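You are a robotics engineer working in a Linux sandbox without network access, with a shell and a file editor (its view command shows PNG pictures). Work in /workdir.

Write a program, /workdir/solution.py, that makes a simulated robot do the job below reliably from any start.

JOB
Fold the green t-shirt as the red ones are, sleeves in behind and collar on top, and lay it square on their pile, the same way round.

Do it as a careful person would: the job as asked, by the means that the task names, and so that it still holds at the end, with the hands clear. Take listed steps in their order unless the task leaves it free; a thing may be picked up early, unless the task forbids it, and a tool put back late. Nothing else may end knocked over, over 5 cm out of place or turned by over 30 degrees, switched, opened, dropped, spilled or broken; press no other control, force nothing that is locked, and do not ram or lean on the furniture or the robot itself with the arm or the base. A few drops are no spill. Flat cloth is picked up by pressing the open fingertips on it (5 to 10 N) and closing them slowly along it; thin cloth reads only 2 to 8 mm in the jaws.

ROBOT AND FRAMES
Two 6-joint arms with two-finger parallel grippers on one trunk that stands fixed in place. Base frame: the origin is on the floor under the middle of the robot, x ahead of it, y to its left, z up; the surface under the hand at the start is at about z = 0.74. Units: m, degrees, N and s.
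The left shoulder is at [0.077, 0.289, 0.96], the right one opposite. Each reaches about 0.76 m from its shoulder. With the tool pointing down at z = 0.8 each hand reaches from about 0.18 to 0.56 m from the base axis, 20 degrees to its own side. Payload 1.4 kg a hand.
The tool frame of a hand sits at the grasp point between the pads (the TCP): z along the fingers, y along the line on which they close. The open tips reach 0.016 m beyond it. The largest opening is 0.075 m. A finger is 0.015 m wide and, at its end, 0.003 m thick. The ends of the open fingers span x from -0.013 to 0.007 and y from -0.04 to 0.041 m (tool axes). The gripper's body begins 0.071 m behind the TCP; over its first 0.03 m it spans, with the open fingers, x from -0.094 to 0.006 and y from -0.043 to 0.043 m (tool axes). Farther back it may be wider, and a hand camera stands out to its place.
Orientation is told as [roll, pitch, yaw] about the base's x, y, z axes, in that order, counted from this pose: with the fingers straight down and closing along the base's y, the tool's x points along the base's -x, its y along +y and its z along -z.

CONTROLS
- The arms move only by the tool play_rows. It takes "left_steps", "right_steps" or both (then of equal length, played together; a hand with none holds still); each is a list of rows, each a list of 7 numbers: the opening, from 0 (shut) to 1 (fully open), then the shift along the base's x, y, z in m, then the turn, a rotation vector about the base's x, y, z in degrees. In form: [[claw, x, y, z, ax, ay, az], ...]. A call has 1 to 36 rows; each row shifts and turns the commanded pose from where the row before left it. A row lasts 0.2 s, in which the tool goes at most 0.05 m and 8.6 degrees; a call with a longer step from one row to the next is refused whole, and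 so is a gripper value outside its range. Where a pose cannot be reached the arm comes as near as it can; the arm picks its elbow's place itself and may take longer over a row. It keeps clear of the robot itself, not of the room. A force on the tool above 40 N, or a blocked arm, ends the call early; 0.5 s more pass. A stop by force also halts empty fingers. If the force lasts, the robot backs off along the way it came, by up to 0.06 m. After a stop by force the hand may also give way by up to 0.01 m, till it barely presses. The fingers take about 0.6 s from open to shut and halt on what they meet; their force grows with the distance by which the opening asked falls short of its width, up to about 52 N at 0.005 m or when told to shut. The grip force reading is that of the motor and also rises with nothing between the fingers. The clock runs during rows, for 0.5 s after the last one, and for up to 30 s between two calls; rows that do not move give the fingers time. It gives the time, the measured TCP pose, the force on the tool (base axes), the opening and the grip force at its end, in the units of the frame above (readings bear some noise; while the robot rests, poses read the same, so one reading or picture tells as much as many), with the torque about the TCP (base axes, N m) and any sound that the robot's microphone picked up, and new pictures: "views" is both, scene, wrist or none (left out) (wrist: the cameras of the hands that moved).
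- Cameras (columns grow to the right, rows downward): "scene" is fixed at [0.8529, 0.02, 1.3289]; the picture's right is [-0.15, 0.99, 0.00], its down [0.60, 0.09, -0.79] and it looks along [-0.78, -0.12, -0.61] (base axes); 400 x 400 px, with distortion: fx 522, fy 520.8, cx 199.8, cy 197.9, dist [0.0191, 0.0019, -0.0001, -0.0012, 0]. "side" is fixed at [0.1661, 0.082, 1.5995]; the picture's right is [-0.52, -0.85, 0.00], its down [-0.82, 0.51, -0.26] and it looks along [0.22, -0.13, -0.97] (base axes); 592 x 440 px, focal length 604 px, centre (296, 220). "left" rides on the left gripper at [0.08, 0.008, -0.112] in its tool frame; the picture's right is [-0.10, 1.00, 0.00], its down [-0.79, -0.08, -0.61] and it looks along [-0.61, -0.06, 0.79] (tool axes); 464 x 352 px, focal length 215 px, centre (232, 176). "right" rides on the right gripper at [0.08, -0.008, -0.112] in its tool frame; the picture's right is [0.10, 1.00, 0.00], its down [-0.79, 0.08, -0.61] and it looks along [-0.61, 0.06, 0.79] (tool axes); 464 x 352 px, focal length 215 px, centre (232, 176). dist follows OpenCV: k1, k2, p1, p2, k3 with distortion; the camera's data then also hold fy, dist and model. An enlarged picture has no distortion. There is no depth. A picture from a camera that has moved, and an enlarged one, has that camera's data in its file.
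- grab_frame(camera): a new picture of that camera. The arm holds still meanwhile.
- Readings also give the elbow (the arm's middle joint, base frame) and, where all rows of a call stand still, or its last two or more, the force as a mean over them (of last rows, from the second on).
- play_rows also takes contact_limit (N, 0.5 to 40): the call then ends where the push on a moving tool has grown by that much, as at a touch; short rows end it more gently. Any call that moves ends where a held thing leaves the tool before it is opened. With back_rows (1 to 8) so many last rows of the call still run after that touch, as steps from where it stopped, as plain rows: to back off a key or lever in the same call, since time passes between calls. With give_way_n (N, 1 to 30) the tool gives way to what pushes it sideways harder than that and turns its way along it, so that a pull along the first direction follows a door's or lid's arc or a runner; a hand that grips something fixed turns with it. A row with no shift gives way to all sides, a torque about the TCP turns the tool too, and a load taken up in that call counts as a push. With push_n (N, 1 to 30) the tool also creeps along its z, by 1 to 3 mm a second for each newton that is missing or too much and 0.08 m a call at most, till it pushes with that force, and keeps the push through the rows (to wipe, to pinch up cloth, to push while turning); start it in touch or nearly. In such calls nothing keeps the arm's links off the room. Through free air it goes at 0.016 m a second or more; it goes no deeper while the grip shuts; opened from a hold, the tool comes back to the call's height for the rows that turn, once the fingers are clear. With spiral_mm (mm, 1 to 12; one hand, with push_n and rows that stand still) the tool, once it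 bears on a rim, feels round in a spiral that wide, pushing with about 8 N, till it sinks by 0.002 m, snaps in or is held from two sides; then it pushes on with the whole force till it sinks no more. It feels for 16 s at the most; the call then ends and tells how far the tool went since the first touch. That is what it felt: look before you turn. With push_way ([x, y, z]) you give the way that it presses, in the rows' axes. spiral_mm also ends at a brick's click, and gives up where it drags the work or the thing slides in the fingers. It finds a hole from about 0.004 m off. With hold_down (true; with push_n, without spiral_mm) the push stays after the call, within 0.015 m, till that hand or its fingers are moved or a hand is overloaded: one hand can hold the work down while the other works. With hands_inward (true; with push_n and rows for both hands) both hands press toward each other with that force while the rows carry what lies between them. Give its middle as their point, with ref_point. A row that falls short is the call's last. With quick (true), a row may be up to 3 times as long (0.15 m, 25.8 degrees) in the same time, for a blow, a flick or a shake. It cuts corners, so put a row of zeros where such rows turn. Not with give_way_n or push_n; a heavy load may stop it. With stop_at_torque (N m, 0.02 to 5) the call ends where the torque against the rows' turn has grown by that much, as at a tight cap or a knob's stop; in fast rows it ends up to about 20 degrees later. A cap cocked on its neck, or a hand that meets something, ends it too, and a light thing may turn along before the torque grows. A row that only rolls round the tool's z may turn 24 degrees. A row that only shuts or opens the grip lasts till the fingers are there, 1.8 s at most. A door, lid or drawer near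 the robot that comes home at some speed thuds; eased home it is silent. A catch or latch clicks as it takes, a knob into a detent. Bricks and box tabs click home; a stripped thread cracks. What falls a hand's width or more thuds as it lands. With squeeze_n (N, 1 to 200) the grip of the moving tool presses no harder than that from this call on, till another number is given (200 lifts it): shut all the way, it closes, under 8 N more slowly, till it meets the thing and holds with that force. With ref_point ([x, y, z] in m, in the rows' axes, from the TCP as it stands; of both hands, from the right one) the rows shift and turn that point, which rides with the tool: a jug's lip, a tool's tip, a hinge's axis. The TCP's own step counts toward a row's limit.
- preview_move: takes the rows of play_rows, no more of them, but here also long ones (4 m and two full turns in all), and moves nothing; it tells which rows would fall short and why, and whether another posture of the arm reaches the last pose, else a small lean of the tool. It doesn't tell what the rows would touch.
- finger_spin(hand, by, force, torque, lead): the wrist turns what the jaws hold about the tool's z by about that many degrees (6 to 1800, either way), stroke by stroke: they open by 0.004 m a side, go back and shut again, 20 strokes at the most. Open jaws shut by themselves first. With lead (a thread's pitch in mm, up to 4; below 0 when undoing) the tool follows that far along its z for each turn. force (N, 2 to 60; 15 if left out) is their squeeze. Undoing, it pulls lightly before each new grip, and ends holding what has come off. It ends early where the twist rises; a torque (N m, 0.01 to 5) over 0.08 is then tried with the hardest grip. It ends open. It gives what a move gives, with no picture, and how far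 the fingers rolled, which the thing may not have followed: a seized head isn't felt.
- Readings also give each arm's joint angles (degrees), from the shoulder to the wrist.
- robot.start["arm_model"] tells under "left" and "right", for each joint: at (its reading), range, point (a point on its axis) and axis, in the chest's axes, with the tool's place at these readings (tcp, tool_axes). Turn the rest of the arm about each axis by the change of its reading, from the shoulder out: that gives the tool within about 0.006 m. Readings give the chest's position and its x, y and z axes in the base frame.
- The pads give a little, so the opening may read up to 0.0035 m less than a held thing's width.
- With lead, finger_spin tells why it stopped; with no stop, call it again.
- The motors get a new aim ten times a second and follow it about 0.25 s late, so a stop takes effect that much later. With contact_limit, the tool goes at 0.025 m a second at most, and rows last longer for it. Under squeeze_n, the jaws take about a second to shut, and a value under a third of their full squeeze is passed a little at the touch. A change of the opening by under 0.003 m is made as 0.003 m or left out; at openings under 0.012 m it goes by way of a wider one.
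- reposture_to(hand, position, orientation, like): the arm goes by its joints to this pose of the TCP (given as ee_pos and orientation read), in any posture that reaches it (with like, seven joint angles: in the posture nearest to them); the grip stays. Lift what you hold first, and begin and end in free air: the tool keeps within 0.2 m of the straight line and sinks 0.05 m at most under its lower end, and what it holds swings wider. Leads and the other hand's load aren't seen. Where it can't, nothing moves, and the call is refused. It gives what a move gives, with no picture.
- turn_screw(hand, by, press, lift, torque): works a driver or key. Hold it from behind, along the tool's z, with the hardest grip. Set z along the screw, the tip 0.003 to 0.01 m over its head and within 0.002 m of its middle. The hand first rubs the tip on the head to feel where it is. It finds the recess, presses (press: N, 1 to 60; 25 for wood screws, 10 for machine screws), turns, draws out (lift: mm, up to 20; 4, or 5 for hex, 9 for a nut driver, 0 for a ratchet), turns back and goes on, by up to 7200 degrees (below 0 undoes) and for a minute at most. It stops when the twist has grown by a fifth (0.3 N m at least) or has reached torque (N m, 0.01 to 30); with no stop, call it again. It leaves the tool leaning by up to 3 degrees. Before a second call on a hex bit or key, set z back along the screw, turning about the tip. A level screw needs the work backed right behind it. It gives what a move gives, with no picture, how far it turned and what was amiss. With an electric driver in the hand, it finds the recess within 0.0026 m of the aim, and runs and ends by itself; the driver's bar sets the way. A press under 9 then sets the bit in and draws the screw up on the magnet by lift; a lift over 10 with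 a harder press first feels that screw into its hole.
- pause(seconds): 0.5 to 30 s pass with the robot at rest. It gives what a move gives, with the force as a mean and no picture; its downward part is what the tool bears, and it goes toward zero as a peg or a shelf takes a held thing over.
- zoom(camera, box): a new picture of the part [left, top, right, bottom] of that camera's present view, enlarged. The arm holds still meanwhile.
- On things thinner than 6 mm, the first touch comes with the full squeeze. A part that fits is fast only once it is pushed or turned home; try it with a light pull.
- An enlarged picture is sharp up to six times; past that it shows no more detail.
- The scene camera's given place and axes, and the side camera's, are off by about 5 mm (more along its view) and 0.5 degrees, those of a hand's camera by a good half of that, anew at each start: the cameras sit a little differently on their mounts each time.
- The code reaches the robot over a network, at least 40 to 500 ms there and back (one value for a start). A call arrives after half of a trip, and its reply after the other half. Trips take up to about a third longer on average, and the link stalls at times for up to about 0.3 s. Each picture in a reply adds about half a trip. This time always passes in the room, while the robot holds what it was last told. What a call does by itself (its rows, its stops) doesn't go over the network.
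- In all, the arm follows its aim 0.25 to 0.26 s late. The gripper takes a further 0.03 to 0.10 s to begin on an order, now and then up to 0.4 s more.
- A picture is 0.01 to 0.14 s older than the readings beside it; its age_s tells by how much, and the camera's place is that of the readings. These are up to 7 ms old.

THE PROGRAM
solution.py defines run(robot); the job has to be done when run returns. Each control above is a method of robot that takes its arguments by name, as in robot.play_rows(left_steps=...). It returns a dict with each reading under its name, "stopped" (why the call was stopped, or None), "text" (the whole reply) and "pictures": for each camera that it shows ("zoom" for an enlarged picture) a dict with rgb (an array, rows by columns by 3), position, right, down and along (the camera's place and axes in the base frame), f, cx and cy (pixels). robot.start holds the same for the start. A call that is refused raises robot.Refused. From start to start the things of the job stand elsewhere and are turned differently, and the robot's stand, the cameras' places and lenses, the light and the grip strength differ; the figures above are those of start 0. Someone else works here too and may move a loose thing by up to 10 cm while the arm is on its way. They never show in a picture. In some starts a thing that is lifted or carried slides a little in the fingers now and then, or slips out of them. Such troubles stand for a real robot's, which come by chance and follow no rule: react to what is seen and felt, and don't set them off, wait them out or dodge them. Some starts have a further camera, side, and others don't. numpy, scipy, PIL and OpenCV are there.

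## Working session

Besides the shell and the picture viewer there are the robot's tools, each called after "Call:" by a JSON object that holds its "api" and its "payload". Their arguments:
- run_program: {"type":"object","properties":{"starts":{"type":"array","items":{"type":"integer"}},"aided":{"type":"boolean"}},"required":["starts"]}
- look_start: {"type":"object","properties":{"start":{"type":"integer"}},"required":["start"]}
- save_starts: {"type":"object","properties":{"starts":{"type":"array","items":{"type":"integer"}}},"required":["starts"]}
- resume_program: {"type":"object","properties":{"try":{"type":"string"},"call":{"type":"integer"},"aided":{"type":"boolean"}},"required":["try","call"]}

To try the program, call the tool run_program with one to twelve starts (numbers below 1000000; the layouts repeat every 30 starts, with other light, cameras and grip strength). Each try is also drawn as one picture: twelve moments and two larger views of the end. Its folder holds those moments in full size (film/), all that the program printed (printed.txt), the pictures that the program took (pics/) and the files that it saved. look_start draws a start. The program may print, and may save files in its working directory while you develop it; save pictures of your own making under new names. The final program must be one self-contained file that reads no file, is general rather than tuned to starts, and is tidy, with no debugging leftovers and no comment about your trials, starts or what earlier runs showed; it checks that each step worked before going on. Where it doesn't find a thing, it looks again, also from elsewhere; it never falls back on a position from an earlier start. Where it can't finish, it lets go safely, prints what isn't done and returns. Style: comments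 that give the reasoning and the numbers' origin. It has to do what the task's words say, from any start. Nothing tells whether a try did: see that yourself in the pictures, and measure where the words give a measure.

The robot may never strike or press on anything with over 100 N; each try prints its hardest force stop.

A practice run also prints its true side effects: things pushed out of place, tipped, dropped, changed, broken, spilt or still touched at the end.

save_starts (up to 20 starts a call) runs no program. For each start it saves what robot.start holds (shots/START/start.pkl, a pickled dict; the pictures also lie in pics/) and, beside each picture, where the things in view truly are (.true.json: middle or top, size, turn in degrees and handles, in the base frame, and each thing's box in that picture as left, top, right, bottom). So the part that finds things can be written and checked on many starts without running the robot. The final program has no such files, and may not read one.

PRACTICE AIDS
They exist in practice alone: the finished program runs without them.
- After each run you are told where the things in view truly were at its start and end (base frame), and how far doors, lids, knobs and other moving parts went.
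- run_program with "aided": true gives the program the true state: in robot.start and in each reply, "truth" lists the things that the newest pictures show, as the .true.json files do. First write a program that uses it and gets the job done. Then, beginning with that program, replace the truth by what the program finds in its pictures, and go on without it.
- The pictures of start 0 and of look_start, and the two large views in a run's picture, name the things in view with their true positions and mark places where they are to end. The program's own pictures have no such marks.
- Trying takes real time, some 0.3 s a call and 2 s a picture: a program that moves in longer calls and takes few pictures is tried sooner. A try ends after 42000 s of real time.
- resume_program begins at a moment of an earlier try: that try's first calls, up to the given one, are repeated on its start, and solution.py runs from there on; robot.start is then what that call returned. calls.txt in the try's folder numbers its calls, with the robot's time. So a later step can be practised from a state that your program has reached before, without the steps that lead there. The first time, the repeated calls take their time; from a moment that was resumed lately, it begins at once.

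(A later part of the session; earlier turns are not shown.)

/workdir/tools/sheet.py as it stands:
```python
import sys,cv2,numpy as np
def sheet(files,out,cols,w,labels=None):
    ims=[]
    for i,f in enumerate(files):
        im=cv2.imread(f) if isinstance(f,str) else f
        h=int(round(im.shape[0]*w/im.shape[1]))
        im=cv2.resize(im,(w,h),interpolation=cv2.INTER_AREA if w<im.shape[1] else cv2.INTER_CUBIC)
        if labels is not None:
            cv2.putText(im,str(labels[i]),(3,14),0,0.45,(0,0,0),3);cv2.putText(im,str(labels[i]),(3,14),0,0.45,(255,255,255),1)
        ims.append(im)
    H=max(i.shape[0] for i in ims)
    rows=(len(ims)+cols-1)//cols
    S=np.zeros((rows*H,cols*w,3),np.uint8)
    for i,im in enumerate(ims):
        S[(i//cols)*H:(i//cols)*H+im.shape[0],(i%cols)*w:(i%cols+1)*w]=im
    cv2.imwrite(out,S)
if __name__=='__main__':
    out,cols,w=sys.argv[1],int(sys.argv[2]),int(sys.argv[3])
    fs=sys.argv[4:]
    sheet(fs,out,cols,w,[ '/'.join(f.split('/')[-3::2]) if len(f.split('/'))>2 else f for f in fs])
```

Call:
{"api": "run_program", "payload": {"starts": [0,15,21,10,16,20,25,27,2,9]}}

```text
start 0: the program ran to its end; ended at 60 s after 16 calls; force stops 0; side effects: none; picture: runs/007_start0/film.png
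truly, at the start (base frame, m): green t-shirt middle [0.445, 0.033, 0.767], its own corners (two of the hem, then the upper outer ends) [[0.434, 0.119, 0.742], [0.435, 0.077, 0.742], [0.497, -0.016, 0.741], [0.393, 0.094, 0.751]], the middle of its top edge [0.438, 0.127, 0.743], 24% lying open; folded red t-shirt middle [0.41, -0.431, 0.771], turned -89.0 degrees; folded red t-shirt middle [0.42, -0.427, 0.75], turned -91.0 degrees
truly, at the end (base frame, m): green t-shirt middle [0.445, 0.033, 0.767], its own corners (two of the hem, then the upper outer ends) [[0.434, 0.119, 0.742], [0.435, 0.077, 0.742], [0.497, -0.016, 0.741], [0.393, 0.094, 0.751]], the middle of its top edge [0.438, 0.127, 0.743], 24% lying open; folded red t-shirt middle [0.41, -0.431, 0.771], turned -89.0 degrees; folded red t-shirt middle [0.42, -0.427, 0.75], turned -91.0 degrees
9, -7.2] F[-5.6, 1.8, -6.1] w0.0 r:[0.2738, -0.5222, 1.001] [-0.7, -2.3, -50.8] F[-2.7, 3.7, -1.9] w0.0 STOP stopped in row 5 (right hand): the arm was blocked; the commanded pose is now the measured one | the right forearm leant on something, up to 19 N:  | stops so far: 1 | stopped in row 5 (right hand): the arm was blocked; the commanded pose is now the measured one
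[6.3|10] v2 l:[0.3207, 0.4499, 1.0016] [0.0, -2.4, 29.9] F[-0.2, 0.0, -0.2] w0.0 r:[0.418, -0.402, 0.9808] [-0.1, -9.7, -0.4] F[-8.7, 1.8, -3.8] w0.0 | the right forearm leant on something, up to 5 N:  | stops so far: 1
[8.2|13] v3 l:[0.2505, 0.5488, 1.0012] [-0.4, -2.6, 60.0] F[-0.9, -1.6, -0.8] w0.0 r:[0.447, -0.2026, 0.9798] [0.4, -15.7, 20.0] F[-5.9, -1.3, -1.3] w0.0 | stops so far: 1
[10.8|16] v4 l:[0.4197, 0.3991, 0.9831] [0.0, -10.3, 0.2] F[-0.9, 0.8, -0.4] w0.0 r:[0.3614, -0.1189, 0.9306] [0.2, -0.7, 29.8] F[-0.1, -0.2, 0.3] w0.0 | stops so far: 1
[13.2|20] v5 l:[0.4493, 0.2005, 0.9805] [-0.6, -16.1, -20.0] F[-1.6, 0.0, 0.1] w0.0 r:[0.4095, -0.2715, 1.106] [-21.1, 12.7, 85.0] F[-0.7, -0.4, -1.5] w0.0 | stops so far: 1
[18.8|27] v6 l:[0.3614, 0.1196, 0.9325] [-0.5, -0.6, -29.8] F[-4.4, 2.3, -1.3] w0.0 r:[0.3969, -0.1415, 1.1132] [12.2, 21.5, -84.9] F[-2.2, 0.2, -1.2] w0.0 | stops so far: 1
[24.5|34] v7 l:[0.4107, 0.2727, 1.108] [20.6, 12.4, -85.0] F[-0.1, -0.3, -1.0] w0.0 r:[0.457, -0.3528, 1.0975] [-11.7, 29.1, 94.1] F[-1.5, -0.4, -0.6] w0.0 | stops so far: 1
[30.5|42] v8 l:[0.3972, 0.1413, 1.1172] [-12.7, 21.1, 84.7] F[-3.4, -0.7, -3.1] w0.0 r:[0.4697, -0.2605, 1.0325] [5.6, 24.6, -97.6] F[-1.8, 0.6, 0.2] w0.0 | stops so far: 1
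[36.2|49] v9 l:[0.4577, 0.3525, 1.098] [11.4, 28.9, -93.9] F[-2.2, 0.7, -1.8] w0.0 r:[0.3197, -0.1498, 1.1729] [0.6, -33.8, 29.3] F[-1.9, -0.9, -3.5] w0.0 | stops so far: 1
[42.1|59] v10 l:[0.4712, 0.261, 1.0366] [-6.2, 24.3, 97.3] F[6.8, 1.6, 2.5] w0.0 r:[0.4733, -0.1854, 1.012] [4.1, 1.5, -99.8] F[0.0, 0.4, 1.3] w0.0 | stops so far: 1
[48.4|67] v11 l:[0.3209, 0.1484, 1.1736] [-0.7, -33.8, -29.6] F[0.7, -0.1, 0.5] w0.0 r:[0.4886, -0.2661, 1.0081] [-3.6, 1.5, 119.9] F[7.4, 2.4, 3.4] w0.0 | stops so far: 1
[52.8|73] v12 l:[0.475, 0.1837, 1.014] [-4.7, 1.3, 99.9] F[-1.5, 0.3, -0.7] w0.0 r:[0.2996, -0.1502, 0.9986] [0.1, -1.6, 24.8] F[7.4, 3.0, 3.2] w0.0 | stops so far: 1
[59.2|81] v13 l:[0.495, 0.2656, 1.0142] [5.0, 1.6, -119.5] F[-1.9, 0.3, -2.0] w0.0 r:[0.2997, -0.3002, 1.0786] [0.0, -19.6, -0.1] F[0.1, 0.7, 0.1] w0.0 | stops so far: 1
wall 1798673424.671201

start 15: the program ran to its end; ended at 64 s after 16 calls; force stops 0; side effects: none; picture: runs/007_start15/film.png
truly, at the start (base frame, m): green t-shirt middle [0.388, 0.025, 0.767], its own corners (two of the hem, then the upper outer ends) [[0.356, 0.106, 0.742], [0.368, 0.065, 0.742], [0.45, -0.011, 0.741], [0.323, 0.072, 0.751]], the middle of its top edge [0.359, 0.114, 0.743], 24% lying open; folded red t-shirt middle [0.41, -0.431, 0.771], turned -89.0 degrees; folded red t-shirt middle [0.42, -0.427, 0.75], turned -91.0 degrees
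truly, at the end (base frame, m): green t-shirt middle [0.388, 0.025, 0.767], its own corners (two of the hem, then the upper outer ends) [[0.356, 0.106, 0.742], [0.368, 0.065, 0.742], [0.45, -0.011, 0.741], [0.323, 0.072, 0.751]], the middle of its top edge [0.359, 0.114, 0.743], 24% lying open; folded red t-shirt middle [0.41, -0.431, 0.771], turned -89.0 degrees; folded red t-shirt middle [0.42, -0.427, 0.75], turned -91.0 degrees
wall 1798673342.9530425
[2.3|5] v0 l:[0.2996, 0.1491, 0.9994] [-0.1, -1.7, -25.0] F[3.8, -2.6, 1.7] w0.0 r:[0.3189, -0.4501, 0.9993] [-0.2, -1.9, -30.2] F[-5.5, 3.5, -4.0] w0.0
[4.2|8] v1 l:[0.3026, 0.3006, 1.0798] [0.3, -20.0, 0.2] F[2.5, -0.5, 1.6] w0.0 r:[0.2639, -0.5298, 1.0029] [-0.1, -1.3, -55.3] F[5.1, 9.8, -1.6] w0.0 | the right forearm leant on something, up to 15 N: 
[7.0|12] v2 l:[0.3195, 0.4485, 0.9997] [0.1, -1.9, 29.6] F[-1.2, -1.0, -0.2] w0.0 r:[0.4177, -0.3992, 0.9793] [0.1, -9.7, -0.4] F[-2.3, -0.5, -0.4] w0.0 | the right forearm leant on something, up to 15 N: 
[9.3|15] v3 l:[0.2499, 0.5504, 1.0004] [0.0, -2.3, 59.9] F[-1.6, -3.6, -2.8] w0.0 r:[0.448, -0.1981, 0.981] [0.3, -16.1, 20.1] F[6.5, 1.4, 2.2] w0.0
[12.0|19] v4 l:[0.4163, 0.3995, 0.9807] [0.1, -10.1, 0.4] F[-1.6, -1.0, -0.7] w0.0 r:[0.3613, -0.1201, 0.9324] [0.3, -0.8, 30.0] F[0.8, -0.7, 0.9] w0.0
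[14.8|24] v5 l:[0.4491, 0.2008, 0.9809] [-0.4, -15.9, -19.8] F[0.8, 0.4, 0.7] w0.0 r:[0.4116, -0.2733, 1.1075] [-21.1, 12.5, 85.0] F[-0.2, 0.3, -0.9] w0.0
[20.8|33] v6 l:[0.3616, 0.1202, 0.9322] [-0.2, -0.6, -30.1] F[1.0, 0.0, 1.9] w0.0 r:[0.3963, -0.1411, 1.1157] [12.4, 21.3, -84.5] F[1.1, -1.3, 0.8] w0.0
[26.8|41] v7 l:[0.4116, 0.2716, 1.1055] [21.2, 12.7, -84.6] F[-0.3, -0.1, -0.9] w0.0 r:[0.4571, -0.3536, 1.0974] [-11.8, 29.2, 93.9] F[-3.5, -1.1, -2.9] w0.0
[33.0|51] v8 l:[0.3971, 0.1415, 1.1145] [-12.4, 21.4, 84.8] F[1.8, -0.8, 1.9] w0.0 r:[0.4705, -0.2605, 1.0338] [5.4, 24.8, -97.5] F[-2.6, 0.1, -0.9] w0.0
[39.0|64] v9 l:[0.4574, 0.3529, 1.0968] [11.5, 29.3, -94.2] F[0.9, -0.1, 0.4] w0.0 r:[0.3193, -0.1507, 1.1739] [0.4, -33.6, 29.6] F[0.3, -0.1, -1.7] w0.0
[45.2|77] v10 l:[0.4708, 0.2594, 1.0336] [-5.7, 24.8, 97.2] F[7.7, 3.6, 3.2] w0.0 r:[0.4735, -0.1838, 1.0111] [4.1, 1.4, -99.7] F[-5.1, -1.8, -1.6] w0.0
[51.8|90] v11 l:[0.3202, 0.1498, 1.1744] [-0.4, -33.7, -29.6] F[1.1, -0.2, -0.4] w0.0 r:[0.4887, -0.2675, 1.011] [-3.8, 1.4, 119.7] F[7.4, 1.9, 4.0] w0.0
[56.4|99] v12 l:[0.4738, 0.185, 1.0117] [-4.1, 1.4, 99.7] F[1.7, 0.0, 1.9] w0.0 r:[0.2996, -0.1514, 1.0] [0.0, -1.5, 24.8] F[0.4, 1.0, -2.2] w0.0
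[63.0|109] v13 l:[0.4881, 0.2673, 1.0101] [3.6, 1.5, -119.6] F[-1.3, 1.0, -0.9] w0.0 r:[0.2995, -0.2994, 1.0802] [0.1, -19.8, -0.1] F[0.5, 0.4, 0.1] w0.0
wall 1798673454.2560282

start 21: the program ran to its end; ended at 59 s after 16 calls; force stops 0; side effects: none; picture: runs/007_start21/film.png
truly, at the start (base frame, m): green t-shirt middle [0.409, -0.04, 0.767], its own corners (two of the hem, then the upper outer ends) [[0.399, 0.046, 0.742], [0.4, 0.004, 0.742], [0.46, -0.09, 0.741], [0.359, 0.022, 0.751]], the middle of its top edge [0.404, 0.053, 0.743], 24% lying open; folded red t-shirt middle [0.41, -0.431, 0.771], turned -89.0 degrees
truly, at the end (base frame, m): green t-shirt middle [0.409, -0.04, 0.767], its own corners (two of the hem, then the upper outer ends) [[0.399, 0.046, 0.742], [0.4, 0.004, 0.742], [0.46, -0.09, 0.741], [0.359, 0.022, 0.751]], the middle of its top edge [0.404, 0.053, 0.743], 24% lying open; folded red t-shirt middle [0.41, -0.431, 0.771], turned -89.0 degrees; folded red t-shirt middle [0.42, -0.427, 0.75], turned -91.0 degrees
wall 1798673322.155043
[2.4|5] v0 l:[0.3005, 0.1504, 0.997] [0.0, -1.8, -24.8] F[-0.5, -0.6, -1.0] w0.0 r:[0.3205, -0.4503, 1.0011] [-0.4, -2.0, -30.0] F[-2.7, 1.8, -1.8] w0.0
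[4.0|9] v1 l:[0.3015, 0.3005, 1.0795] [0.1, -20.1, 0.0] F[1.0, 0.3, 1.8] w0.0 r:[0.2681, -0.5237, 1.0028] [-0.1, -1.1, -54.3] F[7.0, 10.7, -0.1] w0.0 | the right forearm leant on something, up to 22 N: 
[6.5|15] v2 l:[0.3184, 0.4493, 0.9994] [0.1, -2.1, 29.9] F[-5.9, -4.7, -2.9] w0.0 r:[0.4184, -0.401, 0.9807] [-0.2, -9.8, -0.3] F[2.1, -0.3, 0.5] w0.0 | the right forearm leant on something, up to 18 N: 
[8.4|19] v3 l:[0.2494, 0.5506, 1.0001] [-0.1, -2.4, 59.9] F[-1.8, -2.6, -1.7] w0.0 r:[0.4479, -0.2001, 0.9816] [0.4, -15.8, 20.2] F[-2.3, -0.8, 0.1] w0.0
[10.8|23] v4 l:[0.4188, 0.4006, 0.9812] [0.1, -9.9, 0.3] F[3.5, 0.5, 2.1] w0.0 r:[0.3616, -0.1194, 0.9324] [0.1, -0.7, 30.1] F[0.7, -0.5, 0.6] w0.0
[13.3|26] v5 l:[0.4483, 0.1996, 0.9803] [-0.2, -16.1, -20.3] F[-0.4, 0.1, 0.8] w0.0 r:[0.4114, -0.2727, 1.1062] [-21.4, 12.7, 84.7] F[-0.4, 0.3, -1.2] w0.0
[18.8|33] v6 l:[0.3625, 0.1198, 0.9318] [-0.1, -0.8, -30.1] F[0.1, -0.1, 0.7] w0.0 r:[0.3977, -0.1418, 1.1146] [12.3, 21.5, -84.8] F[-0.1, 0.6, -0.1] w0.0
[24.4|40] v7 l:[0.4105, 0.2725, 1.106] [20.9, 12.9, -85.1] F[1.8, -1.0, -0.1] w0.0 r:[0.4574, -0.3525, 1.0972] [-11.9, 29.1, 94.0] F[-2.4, 0.0, -1.8] w0.0
[30.3|48] v8 l:[0.3972, 0.1418, 1.1155] [-12.4, 21.3, 84.6] F[-1.3, 0.4, -1.9] w0.0 r:[0.4709, -0.2616, 1.0326] [5.5, 24.8, -97.3] F[-1.4, 0.1, -0.4] w0.0
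[36.0|56] v9 l:[0.4572, 0.3532, 1.0969] [11.5, 29.5, -94.1] F[-2.8, 0.4, -1.3] w0.0 r:[0.3201, -0.15, 1.1747] [0.1, -33.9, 29.8] F[3.8, 3.2, 7.4] w0.0
[41.9|64] v10 l:[0.4707, 0.2614, 1.0343] [-5.8, 24.8, 97.1] F[0.5, -0.4, 1.0] w0.0 r:[0.4737, -0.185, 1.0115] [4.1, 1.4, -99.5] F[1.1, 0.8, 1.0] w0.0
[48.2|73] v11 l:[0.32, 0.1487, 1.1741] [-0.4, -33.9, -29.4] F[1.2, 0.5, 0.6] w0.0 r:[0.4884, -0.2664, 1.011] [-3.8, 1.4, 119.9] F[-3.6, 0.2, -1.5] w0.0
[52.5|80] v12 l:[0.4737, 0.1848, 1.0117] [-4.1, 1.4, 99.6] F[-2.8, 0.1, -0.5] w0.0 r:[0.2989, -0.1509, 0.9994] [-0.2, -1.5, 25.0] F[2.1, 1.8, 0.5] w0.0
[58.7|89] v13 l:[0.4883, 0.2668, 1.0104] [3.8, 1.4, -120.0] F[7.4, -2.3, 4.3] w0.0 r:[0.2997, -0.3007, 1.08] [-0.1, -20.0, -0.2] F[2.6, -0.2, 0.7] w0.0
wall 1798673412.1769118

start 10: the program ran to its end; ended at 63 s after 16 calls; force stops 0; side effects: none; picture: runs/007_start10/film.png
truly, at the start (base frame, m): green t-shirt middle [0.399, -0.321, 0.767], its own corners (two of the hem, then the upper outer ends) [[0.48, -0.29, 0.742], [0.44, -0.301, 0.742], [0.364, -0.383, 0.741], [0.447, -0.256, 0.751]], the middle of its top edge [0.488, -0.292, 0.743], 24% lying open; folded red t-shirt middle [0.126, -0.595, 0.771], turned -134.0 degrees; folded red t-shirt middle [0.136, -0.599, 0.75], turned -136.0 degrees
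truly, at the end (base frame, m): green t-shirt middle [0.399, -0.321, 0.767], its own corners (two of the hem, then the upper outer ends) [[0.48, -0.29, 0.742], [0.44, -0.301, 0.742], [0.364, -0.383, 0.741], [0.447, -0.256, 0.751]], the middle of its top edge [0.488, -0.292, 0.743], 24% lying open
wall 1798673323.9691677
[1.7|5] v0 l:[0.3028, 0.1497, 0.998] [0.1, -1.7, -24.7] F[1.2, -1.2, 0.3] w0.0 r:[0.3201, -0.451, 1.0015] [-0.2, -2.6, -29.6] F[-4.8, 4.3, -4.0] w0.0
[3.7|8] v1 l:[0.3013, 0.3005, 1.0816] [0.1, -20.5, 0.1] F[-1.2, -1.9, -1.0] w0.0 r:[0.2473, -0.5498, 1.0007] [0.0, -2.3, -59.8] F[-1.3, 2.1, -2.4] w0.0
[6.5|12] v2 l:[0.3162, 0.4483, 0.9998] [0.0, -1.6, 30.0] F[-2.1, -0.6, -0.6] w0.0 r:[0.4168, -0.4007, 0.982] [-0.2, -9.9, 0.0] F[-1.4, -0.7, -0.4] w0.0
[8.7|16] v3 l:[0.2503, 0.5476, 1.0006] [0.0, -2.4, 59.7] F[-1.7, -1.9, -0.6] w0.0 r:[0.4499, -0.1983, 0.9795] [0.2, -16.0, 20.2] F[-7.2, -1.4, -3.3] w0.0
[11.5|21] v4 l:[0.4184, 0.4022, 0.9807] [0.1, -9.5, 0.3] F[-1.7, -1.6, -1.0] w0.0 r:[0.3605, -0.1192, 0.93] [0.2, -0.5, 29.8] F[4.3, 1.7, 0.5] w0.0
[14.2|27] v5 l:[0.448, 0.1991, 0.9814] [-0.3, -16.1, -20.1] F[0.8, 0.2, 1.2] w0.0 r:[0.4104, -0.2738, 1.1043] [-21.0, 12.4, 85.2] F[0.3, -0.5, -0.9] w0.0
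[20.0|34] v6 l:[0.3612, 0.1192, 0.9318] [-0.1, -0.6, -30.2] F[0.0, 0.9, 0.2] w0.0 r:[0.3971, -0.1423, 1.1153] [12.3, 21.2, -84.8] F[-1.6, 0.4, -1.5] w0.0
[26.0|42] v7 l:[0.4119, 0.272, 1.1053] [21.0, 12.7, -84.8] F[0.6, 0.2, -0.8] w0.0 r:[0.4579, -0.3528, 1.0966] [-11.7, 29.4, 94.2] F[-5.2, -2.2, -3.9] w0.0
[32.2|51] v8 l:[0.397, 0.1415, 1.1156] [-12.1, 21.6, 85.1] F[-0.1, -1.2, 2.3] w0.0 r:[0.4702, -0.2621, 1.0313] [5.8, 24.6, -97.3] F[2.8, 0.1, 1.5] w0.0
[38.2|59] v9 l:[0.4567, 0.3533, 1.0978] [11.5, 29.2, -94.1] F[-1.4, 0.1, -1.2] w0.0 r:[0.3198, -0.1504, 1.1755] [0.4, -33.9, 29.4] F[0.3, -0.7, -1.5] w0.0
[44.4|67] v10 l:[0.4719, 0.2612, 1.0338] [-5.7, 24.6, 97.5] F[1.2, 0.2, 0.7] w0.0 r:[0.4747, -0.1854, 1.0122] [4.0, 1.3, -99.7] F[-1.2, -0.3, 0.7] w0.0
[51.0|77] v11 l:[0.3207, 0.149, 1.1751] [-0.7, -33.6, -29.6] F[1.6, 0.0, 1.9] w0.0 r:[0.4872, -0.267, 1.0085] [-3.4, 1.2, 119.8] F[2.9, 0.3, 1.5] w0.0
[55.6|84] v12 l:[0.4727, 0.1821, 1.0129] [-4.0, 1.3, 99.7] F[-3.9, 1.5, -1.5] w0.0 r:[0.3013, -0.1496, 0.9984] [-0.2, -1.7, 25.0] F[1.1, 0.0, 2.9] w0.0
[62.2|92] v13 l:[0.4889, 0.267, 1.0108] [3.6, 1.3, -119.8] F[2.6, -0.7, 1.1] w0.0 r:[0.2995, -0.2988, 1.0796] [-0.2, -20.0, 0.1] F[1.1, 0.9, 1.5] w0.0
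wall 1798673418.2117486

start 16: the program ran to its end; ended at 61 s after 16 calls; force stops 0; side effects: none; picture: runs/007_start16/film.png
truly, at the start (base frame, m): green t-shirt middle [0.461, 0.22, 0.767], its own corners (two of the hem, then the upper outer ends) [[0.394, 0.276, 0.742], [0.424, 0.246, 0.742], [0.533, 0.22, 0.741], [0.382, 0.23, 0.751]], the middle of its top edge [0.393, 0.284, 0.743], 24% lying open
truly, at the end (base frame, m): green t-shirt middle [0.461, 0.22, 0.767], its own corners (two of the hem, then the upper outer ends) [[0.394, 0.276, 0.742], [0.424, 0.246, 0.742], [0.533, 0.22, 0.741], [0.382, 0.23, 0.751]], the middle of its top edge [0.393, 0.284, 0.743], 24% lying open
wall 1798673344.7812932
[3.3|5] v0 l:[0.2979, 0.1505, 1.001] [-0.2, -1.7, -24.9] F[-0.8, 1.7, 0.3] w0.0 r:[0.3207, -0.4508, 0.9998] [-0.4, -1.8, -30.3] F[2.7, -0.3, 0.6] w0.0
[5.0|9] v1 l:[0.3034, 0.3005, 1.0802] [0.4, -20.2, 0.1] F[-0.4, 0.2, -1.5] w0.0 r:[0.2492, -0.5492, 1.0001] [-0.2, -2.0, -59.9] F[-3.9, 6.7, -3.7] w0.0
[7.5|15] v2 l:[0.3195, 0.4477, 0.9997] [-0.2, -1.9, 29.8] F[4.7, 1.3, 3.1] w0.0 r:[0.4192, -0.4012, 0.9801] [-0.1, -9.8, -0.4] F[0.7, 0.3, 0.7] w0.0
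[9.4|19] v3 l:[0.2498, 0.5484, 0.9988] [-0.2, -2.1, 59.7] F[-5.0, -6.4, -5.0] w0.0 r:[0.4497, -0.2014, 0.9825] [0.2, -15.8, 19.9] F[3.0, 2.0, 1.3] w0.0
[11.9|23] v4 l:[0.4177, 0.3991, 0.9797] [0.0, -9.9, 0.3] F[-2.0, -0.2, -1.0] w0.0 r:[0.362, -0.1196, 0.9316] [0.3, -0.5, 30.0] F[0.5, 0.4, 0.5] w0.0
[14.4|29] v5 l:[0.45, 0.2001, 0.9814] [-0.3, -15.8, -20.0] F[1.0, 0.0, 1.6] w0.0 r:[0.4109, -0.2726, 1.1062] [-21.3, 12.8, 85.0] F[5.9, 2.1, 5.2] w0.0
[20.0|40] v6 l:[0.3615, 0.1186, 0.9325] [-0.1, -0.7, -30.1] F[0.8, 0.7, 1.0] w0.0 r:[0.3963, -0.1403, 1.1145] [12.3, 21.6, -84.7] F[-8.2, -0.5, -6.7] w0.0
[25.7|51] v7 l:[0.4112, 0.2719, 1.1058] [20.9, 12.9, -84.8] F[-4.0, 0.7, -4.2] w0.0 r:[0.4571, -0.3527, 1.0978] [-11.9, 29.2, 93.7] F[-0.5, -1.1, -0.2] w0.0
[31.6|63] v8 l:[0.3968, 0.1411, 1.1151] [-12.3, 21.5, 84.7] F[1.7, -0.5, 0.9] w0.0 r:[0.4707, -0.2611, 1.035] [5.6, 24.5, -97.7] F[-0.8, 1.0, 0.9] w0.0
[37.3|76] v9 l:[0.4561, 0.3536, 1.0972] [11.7, 29.1, -93.8] F[1.0, -0.9, 1.1] w0.0 r:[0.3195, -0.1499, 1.1731] [0.8, -33.6, 29.2] F[0.5, -0.4, -1.0] w0.0
[43.3|86] v10 l:[0.4703, 0.2608, 1.0332] [-5.7, 24.6, 97.2] F[0.0, -0.6, 0.2] w0.0 r:[0.4745, -0.1843, 1.0124] [4.0, 1.5, -100.0] F[3.8, 1.0, 2.7] w0.0
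[49.6|99] v11 l:[0.3203, 0.149, 1.1734] [-0.6, -33.6, -29.5] F[-1.4, 1.3, -6.3] w0.0 r:[0.4877, -0.2677, 1.0088] [-3.5, 1.3, 119.4] F[-2.0, 0.6, -1.2] w0.0
[53.9|106] v12 l:[0.4733, 0.1849, 1.0115] [-3.9, 1.3, 99.6] F[-10.9, -0.4, -6.3] w0.0 r:[0.2987, -0.1504, 1.0003] [0.1, -1.7, 24.9] F[0.6, -0.5, -0.4] w0.0
[60.5|116] v13 l:[0.4878, 0.2674, 1.0121] [3.8, 1.4, -119.7] F[9.9, -2.7, 5.4] w0.0 r:[0.3003, -0.3005, 1.0794] [-0.2, -19.9, 0.0] F[0.0, 0.4, 0.5] w0.0
wall 1798673462.3791816

start 20: the program ran to its end; ended at 60 s after 16 calls; force stops 0; side effects: none; picture: runs/007_start20/film.png
truly, at the start (base frame, m): green t-shirt middle [0.328, 0.356, 0.767], its own corners (two of the hem, then the upper outer ends) [[0.241, 0.367, 0.742], [0.282, 0.357, 0.742], [0.388, 0.393, 0.741], [0.255, 0.321, 0.751]], the middle of its top edge [0.235, 0.372, 0.743], 24% lying open
truly, at the end (base frame, m): green t-shirt middle [0.328, 0.356, 0.767], its own corners (two of the hem, then the upper outer ends) [[0.241, 0.367, 0.742], [0.282, 0.357, 0.742], [0.388, 0.393, 0.741], [0.255, 0.321, 0.751]], the middle of its top edge [0.235, 0.372, 0.743], 24% lying open; folded red t-shirt middle [0.731, 0.41, 0.771], turned 1.0 degrees; folded red t-shirt middle [0.727, 0.42, 0.75], turned -1.0 degrees
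wall 1798673321.766193
[3.2|4] v0 l:[0.3007, 0.1513, 1.0005] [-0.2, -2.5, -25.0] F[-1.4, 1.0, -0.2] w0.0 r:[0.3205, -0.4507, 0.9998] [-0.2, -1.8, -30.3] F[2.0, -2.6, 1.7] w0.0
[4.9|7] v1 l:[0.3012, 0.3007, 1.0808] [0.1, -20.2, 0.3] F[1.1, -0.8, 0.4] w0.0 r:[0.2507, -0.549, 1.0004] [-0.1, -2.4, -59.5] F[-1.0, 1.1, -1.8] w0.0
[7.3|11] v2 l:[0.3184, 0.449, 0.9987] [0.2, -1.9, 29.9] F[-1.3, -1.4, -0.2] w0.0 r:[0.417, -0.4004, 0.9806] [-0.1, -9.8, -0.1] F[-2.9, 1.2, -0.2] w0.0
[9.2|14] v3 l:[0.2501, 0.55, 1.0005] [0.1, -2.2, 59.8] F[1.9, 2.4, 1.8] w0.0 r:[0.4476, -0.2001, 0.9802] [0.4, -15.7, 20.2] F[-3.6, -0.8, -1.5] w0.0
[11.7|18] v4 l:[0.4183, 0.4003, 0.981] [0.0, -9.8, 0.7] F[-8.7, -2.4, -4.7] w0.0 r:[0.3623, -0.1197, 0.9325] [0.4, -0.9, 30.2] F[0.7, 0.9, 1.4] w0.0
[14.1|21] v5 l:[0.4484, 0.2009, 0.98] [-0.2, -15.9, -19.9] F[-2.8, 0.8, -0.1] w0.0 r:[0.4107, -0.2712, 1.1071] [-21.0, 12.7, 84.8] F[-1.1, -0.4, -0.8] w0.0
[19.6|28] v6 l:[0.3616, 0.1193, 0.9327] [-0.1, -0.7, -29.8] F[3.7, -0.9, 1.4] w0.0 r:[0.3967, -0.1409, 1.1151] [12.3, 21.2, -84.6] F[1.8, 0.3, 1.6] w0.0
[25.3|35] v7 l:[0.411, 0.2725, 1.1072] [21.1, 12.8, -85.2] F[2.6, -0.7, 1.4] w0.0 r:[0.4575, -0.3524, 1.0962] [-11.7, 29.0, 94.1] F[-0.6, 0.5, 0.6] w0.0
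[31.2|42] v8 l:[0.3963, 0.1417, 1.1156] [-12.1, 21.5, 84.7] F[-1.0, -0.4, -1.6] w0.0 r:[0.4708, -0.2615, 1.0331] [5.4, 24.6, -97.6] F[-8.8, 2.1, -3.5] w0.0
[36.9|50] v9 l:[0.4565, 0.352, 1.0974] [11.7, 29.3, -94.2] F[-7.6, 3.7, -5.9] w0.0 r:[0.3203, -0.1494, 1.1736] [0.7, -33.8, 29.4] F[1.2, -0.2, 0.4] w0.0
[42.8|58] v10 l:[0.4698, 0.2608, 1.0357] [-5.9, 24.5, 97.1] F[0.4, 0.4, 1.3] w0.0 r:[0.4746, -0.1843, 1.0111] [4.1, 1.3, -99.5] F[-3.1, -0.1, -1.7] w0.0
[49.1|67] v11 l:[0.3205, 0.1498, 1.1736] [-0.3, -33.6, -29.5] F[0.0, 0.0, -0.7] w0.0 r:[0.488, -0.267, 1.0104] [-3.6, 1.3, 119.8] F[-2.0, 0.0, -1.3] w0.0
[53.4|73] v12 l:[0.4731, 0.1844, 1.0135] [-4.1, 1.3, 99.8] F[-0.8, -0.3, -0.4] w0.0 r:[0.2986, -0.1507, 0.9993] [0.1, -1.7, 25.1] F[1.0, 0.1, 1.3] w0.0
[59.7|82] v13 l:[0.4878, 0.2672, 1.0112] [3.7, 1.5, -119.6] F[-0.2, -0.2, 0.2] w0.0 r:[0.2997, -0.2996, 1.0802] [0.1, -20.0, 0.1] F[1.4, 0.3, 0.3] w0.0
wall 1798673405.238194

start 25: the program ran to its end; ended at 61 s after 16 calls; force stops 0; side effects: none; picture: runs/007_start25/film.png
truly, at the start (base frame, m): green t-shirt middle [0.554, 0.125, 0.767], its own corners (two of the hem, then the upper outer ends) [[0.485, 0.178, 0.742], [0.516, 0.15, 0.742], [0.625, 0.127, 0.741], [0.474, 0.132, 0.751]], the middle of its top edge [0.483, 0.186, 0.743], 24% lying open
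truly, at the end (base frame, m): green t-shirt middle [0.554, 0.125, 0.767], its own corners (two of the hem, then the upper outer ends) [[0.485, 0.178, 0.742], [0.516, 0.15, 0.742], [0.625, 0.127, 0.741], [0.474, 0.132, 0.751]], the middle of its top edge [0.483, 0.186, 0.743], 24% lying open
wall 1798673319.9074504
[2.6|6] v0 l:[0.2981, 0.1502, 0.9991] [0.1, -1.9, -25.1] F[-3.4, 4.4, -3.2] w0.0 r:[0.3216, -0.4516, 0.9978] [-0.2, -2.2, -30.1] F[-1.4, 1.9, -1.0] w0.0
[4.3|11] v1 l:[0.3013, 0.2994, 1.0823] [-0.1, -20.6, -0.1] F[1.0, -0.3, 1.1] w0.0 r:[0.2491, -0.5514, 1.0] [0.0, -2.5, -59.8] F[-1.0, 1.3, -1.7] w0.0
[6.9|16] v2 l:[0.3206, 0.4492, 1.0015] [0.1, -2.3, 29.9] F[-2.5, -0.9, -0.9] w0.0 r:[0.4177, -0.3994, 0.9811] [-0.2, -9.7, -0.5] F[-2.1, 1.1, -0.7] w0.0
[8.8|20] v3 l:[0.2515, 0.5501, 1.0009] [0.2, -2.1, 59.5] F[-0.2, -0.6, 0.3] w0.0 r:[0.449, -0.2008, 0.979] [0.4, -15.8, 20.2] F[-0.6, 0.6, 0.7] w0.0
[11.4|24] v4 l:[0.4187, 0.3998, 0.981] [0.0, -10.1, 0.1] F[-5.4, -1.2, -2.5] w0.0 r:[0.3633, -0.1197, 0.9345] [0.1, -0.8, 30.1] F[0.6, -0.9, 0.7] w0.0
[13.9|29] v5 l:[0.4488, 0.2015, 0.9828] [-0.2, -16.2, -19.9] F[-0.5, -0.3, -0.1] w0.0 r:[0.4118, -0.2734, 1.1058] [-21.1, 12.7, 85.0] F[-0.4, 1.2, -1.4] w0.0
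[19.6|39] v6 l:[0.3622, 0.1209, 0.9317] [-0.1, -0.7, -29.9] F[0.0, 1.1, -0.6] w0.0 r:[0.3971, -0.1414, 1.116] [12.4, 21.6, -84.6] F[-0.4, -0.6, -1.3] w0.0
[25.3|46] v7 l:[0.4102, 0.2724, 1.1081] [21.1, 12.7, -85.1] F[6.7, -3.1, 5.3] w0.0 r:[0.4578, -0.3531, 1.0983] [-11.9, 29.2, 93.9] F[-3.4, -0.6, -1.6] w0.0
[31.3|55] v8 l:[0.3965, 0.1414, 1.1147] [-12.0, 21.2, 85.0] F[-2.6, -0.2, -1.7] w0.0 r:[0.4707, -0.2614, 1.0355] [5.9, 24.4, -97.3] F[-2.0, 0.5, -0.6] w0.0
[37.0|62] v9 l:[0.4568, 0.3524, 1.0984] [11.9, 29.1, -93.7] F[-0.7, 0.4, -0.1] w0.0 r:[0.3209, -0.1487, 1.1726] [0.6, -33.6, 29.3] F[0.4, 0.6, -0.6] w0.0
[43.0|70] v10 l:[0.4713, 0.2605, 1.0355] [-6.2, 24.4, 97.1] F[1.0, -0.7, 1.4] w0.0 r:[0.4744, -0.184, 1.0111] [3.8, 1.5, -99.8] F[-9.7, -1.8, -6.0] w0.0
[49.4|80] v11 l:[0.3198, 0.1499, 1.1746] [-0.3, -33.9, -29.9] F[1.6, -0.4, 1.9] w0.0 r:[0.4886, -0.267, 1.0105] [-3.8, 1.3, 119.5] F[-1.4, -0.3, 0.0] w0.0
[53.7|86] v12 l:[0.4738, 0.1866, 1.0121] [-4.1, 1.3, 99.7] F[-5.1, 0.3, -1.7] w0.0 r:[0.2993, -0.1511, 0.9999] [0.2, -1.6, 25.0] F[2.2, 1.2, 0.9] w0.0
[60.1|94] v13 l:[0.4884, 0.2667, 1.0084] [3.4, 1.2, -120.0] F[-0.1, 0.0, -0.5] w0.0 r:[0.3005, -0.3001, 1.0806] [0.0, -20.1, -0.1] F[1.6, 0.5, 0.9] w0.0
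wall 1798673415.9869637

start 27: the program ran to its end; ended at 63 s after 16 calls; force stops 0; side effects: none; picture: runs/007_start27/film.png
truly, at the start (base frame, m): green t-shirt middle [0.492, -0.352, 0.767], its own corners (two of the hem, then the upper outer ends) [[0.497, -0.265, 0.742], [0.491, -0.307, 0.742], [0.534, -0.409, 0.741], [0.452, -0.282, 0.751]], the middle of its top edge [0.502, -0.259, 0.743], 24% lying open; folded red t-shirt middle [0.46, -0.731, 0.771], turned -89.0 degrees; folded red t-shirt middle [0.47, -0.727, 0.75], turned -91.0 degrees
truly, at the end (base frame, m): green t-shirt middle [0.492, -0.352, 0.767], its own corners (two of the hem, then the upper outer ends) [[0.497, -0.265, 0.742], [0.491, -0.307, 0.742], [0.534, -0.409, 0.741], [0.452, -0.282, 0.751]], the middle of its top edge [0.502, -0.259, 0.743], 24% lying open
wall 1798673319.2904975
[1.7|3] v0 l:[0.2991, 0.1495, 1.0] [0.2, -1.7, -25.1] F[1.9, -2.3, 1.5] w0.0 r:[0.3205, -0.4492, 0.9993] [0.0, -2.3, -29.5] F[-1.9, 1.7, -1.0] w0.0
[3.6|5] v1 l:[0.3023, 0.3035, 1.0798] [0.3, -20.1, -0.1] F[0.3, 0.2, -0.5] w0.0 r:[0.2514, -0.5495, 1.0015] [0.0, -2.2, -59.7] F[-1.0, 1.6, -0.8] w0.0
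[6.4|10] v2 l:[0.3193, 0.4479, 0.9994] [0.0, -2.0, 29.6] F[-1.7, -1.5, -2.3] w0.0 r:[0.4208, -0.398, 0.9792] [-0.1, -10.1, -0.4] F[-2.8, 0.8, -0.6] w0.0
[8.6|12] v3 l:[0.2501, 0.551, 0.9991] [-0.1, -2.3, 59.8] F[5.1, 4.8, 2.7] w0.0 r:[0.4505, -0.2014, 0.9795] [0.5, -15.8, 20.1] F[-1.1, -0.4, -1.4] w0.0
[11.3|16] v4 l:[0.4184, 0.4031, 0.9797] [-0.1, -9.9, 0.4] F[-0.9, 0.0, -0.2] w0.0 r:[0.3617, -0.1208, 0.9322] [0.4, -0.6, 30.0] F[-7.2, -4.4, -3.1] w0.0
[14.1|20] v5 l:[0.4489, 0.201, 0.9812] [-0.2, -15.8, -19.7] F[-1.7, 1.3, -0.8] w0.0 r:[0.4121, -0.2728, 1.1069] [-21.1, 12.8, 85.1] F[1.5, 1.1, 0.4] w0.0
[19.8|30] v6 l:[0.3612, 0.1201, 0.9314] [-0.4, -0.5, -29.9] F[0.5, -0.3, 0.9] w0.0 r:[0.3959, -0.1419, 1.114] [12.2, 21.4, -84.6] F[-0.7, -0.2, -2.6] w0.0
[25.9|39] v7 l:[0.4107, 0.2729, 1.1067] [20.9, 12.7, -85.1] F[-0.4, -1.0, -0.9] w0.0 r:[0.4588, -0.3527, 1.0977] [-12.6, 29.1, 93.5] F[-4.4, -1.1, -2.9] w0.0
[32.1|46] v8 l:[0.3972, 0.1405, 1.114] [-12.2, 21.5, 84.8] F[0.9, -0.7, 1.2] w0.0 r:[0.4706, -0.2613, 1.0334] [5.6, 24.7, -97.5] F[-0.9, 0.8, -1.0] w0.0
[38.1|55] v9 l:[0.4563, 0.353, 1.0973] [11.6, 29.2, -94.0] F[-9.0, 2.4, -6.4] w0.0 r:[0.3203, -0.1488, 1.174] [0.3, -33.8, 29.7] F[1.7, 0.1, 0.4] w0.0
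[44.3|63] v10 l:[0.4701, 0.2607, 1.0332] [-5.7, 24.7, 97.3] F[0.7, 0.9, 1.6] w0.0 r:[0.4857, -0.1825, 1.0121] [6.4, 2.2, -99.6] F[-3.5, -0.3, -3.4] w0.0
[50.9|72] v11 l:[0.3199, 0.1495, 1.1725] [-0.4, -33.6, -29.8] F[1.4, -0.1, 1.5] w0.0 r:[0.501, -0.2645, 1.0137] [-6.7, 2.3, 119.5] F[-3.3, -1.3, -2.6] w0.0
[55.5|81] v12 l:[0.4738, 0.1834, 1.0137] [-4.4, 1.4, 99.7] F[-1.9, -0.7, 0.5] w0.0 r:[0.3002, -0.1517, 0.9993] [0.2, -1.8, 24.9] F[2.1, 0.8, 1.7] w0.0
[62.0|90] v13 l:[0.488, 0.2667, 1.0085] [3.4, 1.2, -119.6] F[-4.1, 0.3, -3.6] w0.0 r:[0.2988, -0.3009, 1.0803] [0.0, -19.8, 0.1] F[-0.5, 1.9, 0.3] w0.0
wall 1798673410.8151722

start 2: the program ran to its end; ended at 66 s after 16 calls; force stops 0; side effects: none; picture: runs/007_start2/film.png
truly, at the start (base frame, m): green t-shirt middle [0.47, -0.303, 0.767], its own corners (two of the hem, then the upper outer ends) [[0.451, -0.218, 0.742], [0.456, -0.26, 0.742], [0.525, -0.347, 0.741], [0.413, -0.246, 0.751]], the middle of its top edge [0.454, -0.211, 0.743], 24% lying open
truly, at the end (base frame, m): green t-shirt middle [0.47, -0.303, 0.767], its own corners (two of the hem, then the upper outer ends) [[0.451, -0.218, 0.742], [0.456, -0.26, 0.742], [0.525, -0.347, 0.741], [0.413, -0.246, 0.751]], the middle of its top edge [0.454, -0.211, 0.743], 24% lying open
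wall 1798673322.9494636
[1.8|3] v0 l:[0.2995, 0.1488, 0.9976] [0.1, -1.7, -24.9] F[2.1, -0.7, 0.3] w0.0 r:[0.318, -0.4486, 0.9987] [0.1, -1.9, -29.6] F[-1.2, 0.9, -1.4] w0.0
[3.9|6] v1 l:[0.302, 0.3009, 1.0786] [0.3, -19.6, 0.1] F[-2.7, 0.4, -5.8] w0.0 r:[0.2505, -0.5495, 0.9994] [0.0, -2.2, -60.0] F[-3.6, 4.5, -3.0] w0.0
[6.8|10] v2 l:[0.3184, 0.4488, 1.001] [0.1, -1.8, 29.8] F[-1.1, -0.8, -1.2] w0.0 r:[0.4178, -0.4003, 0.9813] [-0.2, -9.8, -0.4] F[-0.7, 0.3, -1.1] w0.0
[9.1|13] v3 l:[0.2498, 0.5489, 0.9998] [0.2, -2.3, 59.7] F[-0.4, -0.7, -0.1] w0.0 r:[0.4466, -0.2008, 0.9812] [0.3, -15.9, 20.2] F[-0.9, 0.6, -0.9] w0.0
[12.0|17] v4 l:[0.4187, 0.4004, 0.9826] [0.1, -10.0, 0.3] F[0.5, 0.5, 0.9] w0.0 r:[0.3601, -0.1203, 0.9305] [0.1, -0.4, 30.2] F[-2.4, -2.1, -0.2] w0.0
[15.0|23] v5 l:[0.4488, 0.2009, 0.9821] [-0.1, -16.1, -19.8] F[2.8, -1.5, -0.4] w0.0 r:[0.4117, -0.2732, 1.1063] [-21.3, 12.5, 85.0] F[-2.5, -0.1, -3.3] w0.0
[21.0|33] v6 l:[0.3606, 0.1194, 0.9311] [-0.2, -0.5, -30.1] F[-0.4, 0.2, 0.7] w0.0 r:[0.3963, -0.1419, 1.1132] [12.0, 21.5, -84.6] F[1.4, 0.7, 1.0] w0.0
[27.3|44] v7 l:[0.4116, 0.2718, 1.1069] [21.0, 12.6, -85.0] F[4.1, -3.7, 3.6] w0.0 r:[0.4562, -0.3527, 1.096] [-11.7, 29.0, 94.1] F[-1.6, -0.2, -1.6] w0.0
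[33.7|52] v8 l:[0.3969, 0.1407, 1.1147] [-12.3, 21.5, 84.5] F[2.3, -0.1, 0.6] w0.0 r:[0.4703, -0.2612, 1.0334] [5.5, 24.4, -97.6] F[-0.7, 0.1, 0.7] w0.0
[39.8|60] v9 l:[0.4569, 0.3523, 1.097] [11.7, 29.2, -93.9] F[-2.1, 0.5, -2.0] w0.0 r:[0.3217, -0.1498, 1.1733] [0.2, -33.8, 29.7] F[-1.4, 0.4, -1.6] w0.0
[46.1|68] v10 l:[0.4708, 0.2603, 1.0334] [-5.6, 24.8, 97.3] F[-3.6, -0.4, -3.2] w0.0 r:[0.4727, -0.1852, 1.0132] [4.0, 1.3, -99.8] F[-0.8, -0.9, 0.0] w0.0
[53.0|78] v11 l:[0.3202, 0.1483, 1.1731] [-0.6, -33.8, -29.7] F[1.9, 0.1, -0.7] w0.0 r:[0.4879, -0.2671, 1.0094] [-3.7, 1.2, 119.8] F[1.1, -0.2, -0.4] w0.0
[57.7|88] v12 l:[0.4737, 0.1845, 1.0127] [-3.9, 1.2, 99.6] F[-0.1, -0.3, -1.0] w0.0 r:[0.2994, -0.1521, 0.9997] [0.0, -1.7, 25.1] F[5.6, 2.8, 4.0] w0.0
[64.5|105] v13 l:[0.4882, 0.266, 1.0095] [3.6, 1.5, -120.1] F[-9.8, 2.8, -5.1] w0.0 r:[0.3004, -0.3007, 1.0801] [0.1, -20.1, -0.1] F[3.8, 2.5, 4.5] w0.0
wall 1798673430.7984552

start 9: the program ran to its end; ended at 59 s after 16 calls; force stops 0; side effects: none; picture: runs/007_start9/film.png
truly, at the start (base frame, m): green t-shirt middle [0.344, -0.028, 0.767], its own corners (two of the hem, then the upper outer ends) [[0.376, 0.053, 0.742], [0.357, 0.016, 0.742], [0.365, -0.096, 0.741], [0.329, 0.051, 0.751]], the middle of its top edge [0.384, 0.057, 0.743], 24% lying open; folded red t-shirt middle [0.36, -0.481, 0.771], turned -89.0 degrees; folded red t-shirt middle [0.37, -0.477, 0.75], turned -91.0 degrees
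truly, at the end (base frame, m): green t-shirt middle [0.344, -0.028, 0.767], its own corners (two of the hem, then the upper outer ends) [[0.376, 0.053, 0.742], [0.357, 0.016, 0.742], [0.365, -0.096, 0.741], [0.329, 0.051, 0.751]], the middle of its top edge [0.384, 0.057, 0.743], 24% lying open; folded red t-shirt middle [0.36, -0.481, 0.771], turned -89.0 degrees; folded red t-shirt middle [0.37, -0.477, 0.75], turned -91.0 degrees
wall 1798673342.0694838
[2.0|3] v0 l:[0.3022, 0.1481, 0.999] [0.2, -2.3, -24.9] F[2.2, -1.4, 0.1] w0.0 r:[0.3204, -0.4501, 0.9976] [-0.3, -2.0, -30.1] F[-0.2, 0.2, -0.6] w0.0
[3.7|5] v1 l:[0.3019, 0.2996, 1.0814] [0.2, -20.1, 0.0] F[1.1, -1.1, 1.2] w0.0 r:[0.2492, -0.5509, 1.0001] [-0.2, -2.3, -59.5] F[-2.2, 2.9, -1.3] w0.0
[6.3|9] v2 l:[0.3203, 0.4487, 1.0005] [0.1, -2.3, 29.6] F[-0.6, -0.8, -1.4] w0.0 r:[0.4192, -0.3991, 0.98] [-0.2, -9.9, -0.3] F[5.3, -0.9, 2.4] w0.0
[8.2|12] v3 l:[0.2505, 0.5488, 1.0004] [0.0, -2.1, 59.6] F[1.5, 0.4, -0.2] w0.0 r:[0.4495, -0.1987, 0.9812] [0.1, -16.1, 20.4] F[2.9, 0.6, 1.4] w0.0
[10.7|15] v4 l:[0.4185, 0.401, 0.9802] [0.1, -9.9, 0.6] F[-1.5, -0.5, -0.5] w0.0 r:[0.3617, -0.119, 0.9311] [0.2, -0.5, 30.2] F[3.1, 1.4, 2.5] w0.0
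[13.2|18] v5 l:[0.4482, 0.2015, 0.9812] [-0.2, -15.7, -19.8] F[-2.6, 0.7, -0.5] w0.0 r:[0.4107, -0.2729, 1.1045] [-20.9, 12.7, 84.8] F[0.2, 0.0, -2.1] w0.0
[18.7|26] v6 l:[0.3617, 0.1201, 0.9314] [-0.2, -0.5, -29.8] F[-2.6, 2.0, -0.5] w0.0 r:[0.397, -0.1419, 1.1144] [12.3, 21.4, -84.4] F[-6.4, 0.5, -5.4] w0.0
[24.4|34] v7 l:[0.4116, 0.2726, 1.1071] [21.0, 12.6, -84.9] F[1.7, -1.6, 1.3] w0.0 r:[0.4572, -0.3531, 1.0969] [-12.0, 29.2, 94.0] F[0.6, -0.2, 0.0] w0.0
[30.3|41] v8 l:[0.3974, 0.1414, 1.1147] [-12.0, 21.6, 84.8] F[1.9, -1.1, 1.7] w0.0 r:[0.4709, -0.2608, 1.0341] [5.9, 24.5, -97.2] F[-1.0, 0.0, -0.2] w0.0
[36.0|48] v9 l:[0.4573, 0.353, 1.0977] [11.6, 29.2, -94.1] F[-2.0, 0.6, -1.0] w0.0 r:[0.3201, -0.1494, 1.1725] [0.5, -33.4, 29.5] F[0.2, -0.2, 0.2] w0.0
[41.9|56] v10 l:[0.4701, 0.2608, 1.0342] [-5.9, 24.7, 97.2] F[-1.7, -0.8, -1.2] w0.0 r:[0.4741, -0.1843, 1.0108] [3.9, 1.5, -99.6] F[-2.2, -0.7, -1.5] w0.0
[48.2|64] v11 l:[0.3206, 0.1502, 1.1743] [-0.2, -33.8, -29.6] F[0.1, 0.8, -1.3] w0.0 r:[0.4883, -0.2664, 1.0113] [-3.6, 1.4, 119.8] F[-2.2, -0.8, -2.0] w0.0
[52.5|70] v12 l:[0.4731, 0.1843, 1.0125] [-4.1, 1.5, 99.6] F[0.0, -0.6, 0.4] w0.0 r:[0.3, -0.1503, 0.9994] [0.1, -1.6, 25.1] F[3.0, 1.3, 1.7] w0.0
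[58.8|78] v13 l:[0.4885, 0.2666, 1.0096] [3.7, 1.4, -119.7] F[2.5, -0.3, 1.5] w0.0 r:[0.2999, -0.2981, 1.0794] [-0.2, -19.8, 0.3] F[0.8, -0.1, 0.4] w0.0
wall 1798673421.2639172
```

```bash
cd /workdir; for R in $(ls -d runs/007*); do echo $R $(grep -E 'wall' $R/printed.txt); done; ls runs/007_start15; python3 tools/sheet.py v/a.jpg 7 260 $(ls runs/007_start15/pics/*.png | tail -n +5 | head -28)
```

```text
runs/007_start0 wall 1798673341.732724 wall 1798673424.671201
runs/007_start10 wall 1798673323.9691677 wall 1798673418.2117486
runs/007_start15 wall 1798673342.9530425 wall 1798673454.2560282
runs/007_start16 wall 1798673344.7812932 wall 1798673462.3791816
runs/007_start2 wall 1798673322.9494636 wall 1798673430.7984552
runs/007_start20 wall 1798673321.766193 wall 1798673405.238194
runs/007_start21 wall 1798673322.155043 wall 1798673412.1769118
runs/007_start25 wall 1798673319.9074504 wall 1798673415.9869637
runs/007_start27 wall 1798673319.2904975 wall 1798673410.8151722
runs/007_start9 wall 1798673342.0694838 wall 1798673421.2639172
calls.txt
film
film.png
pics
pics.pkl
printed.txt
solution.py
```

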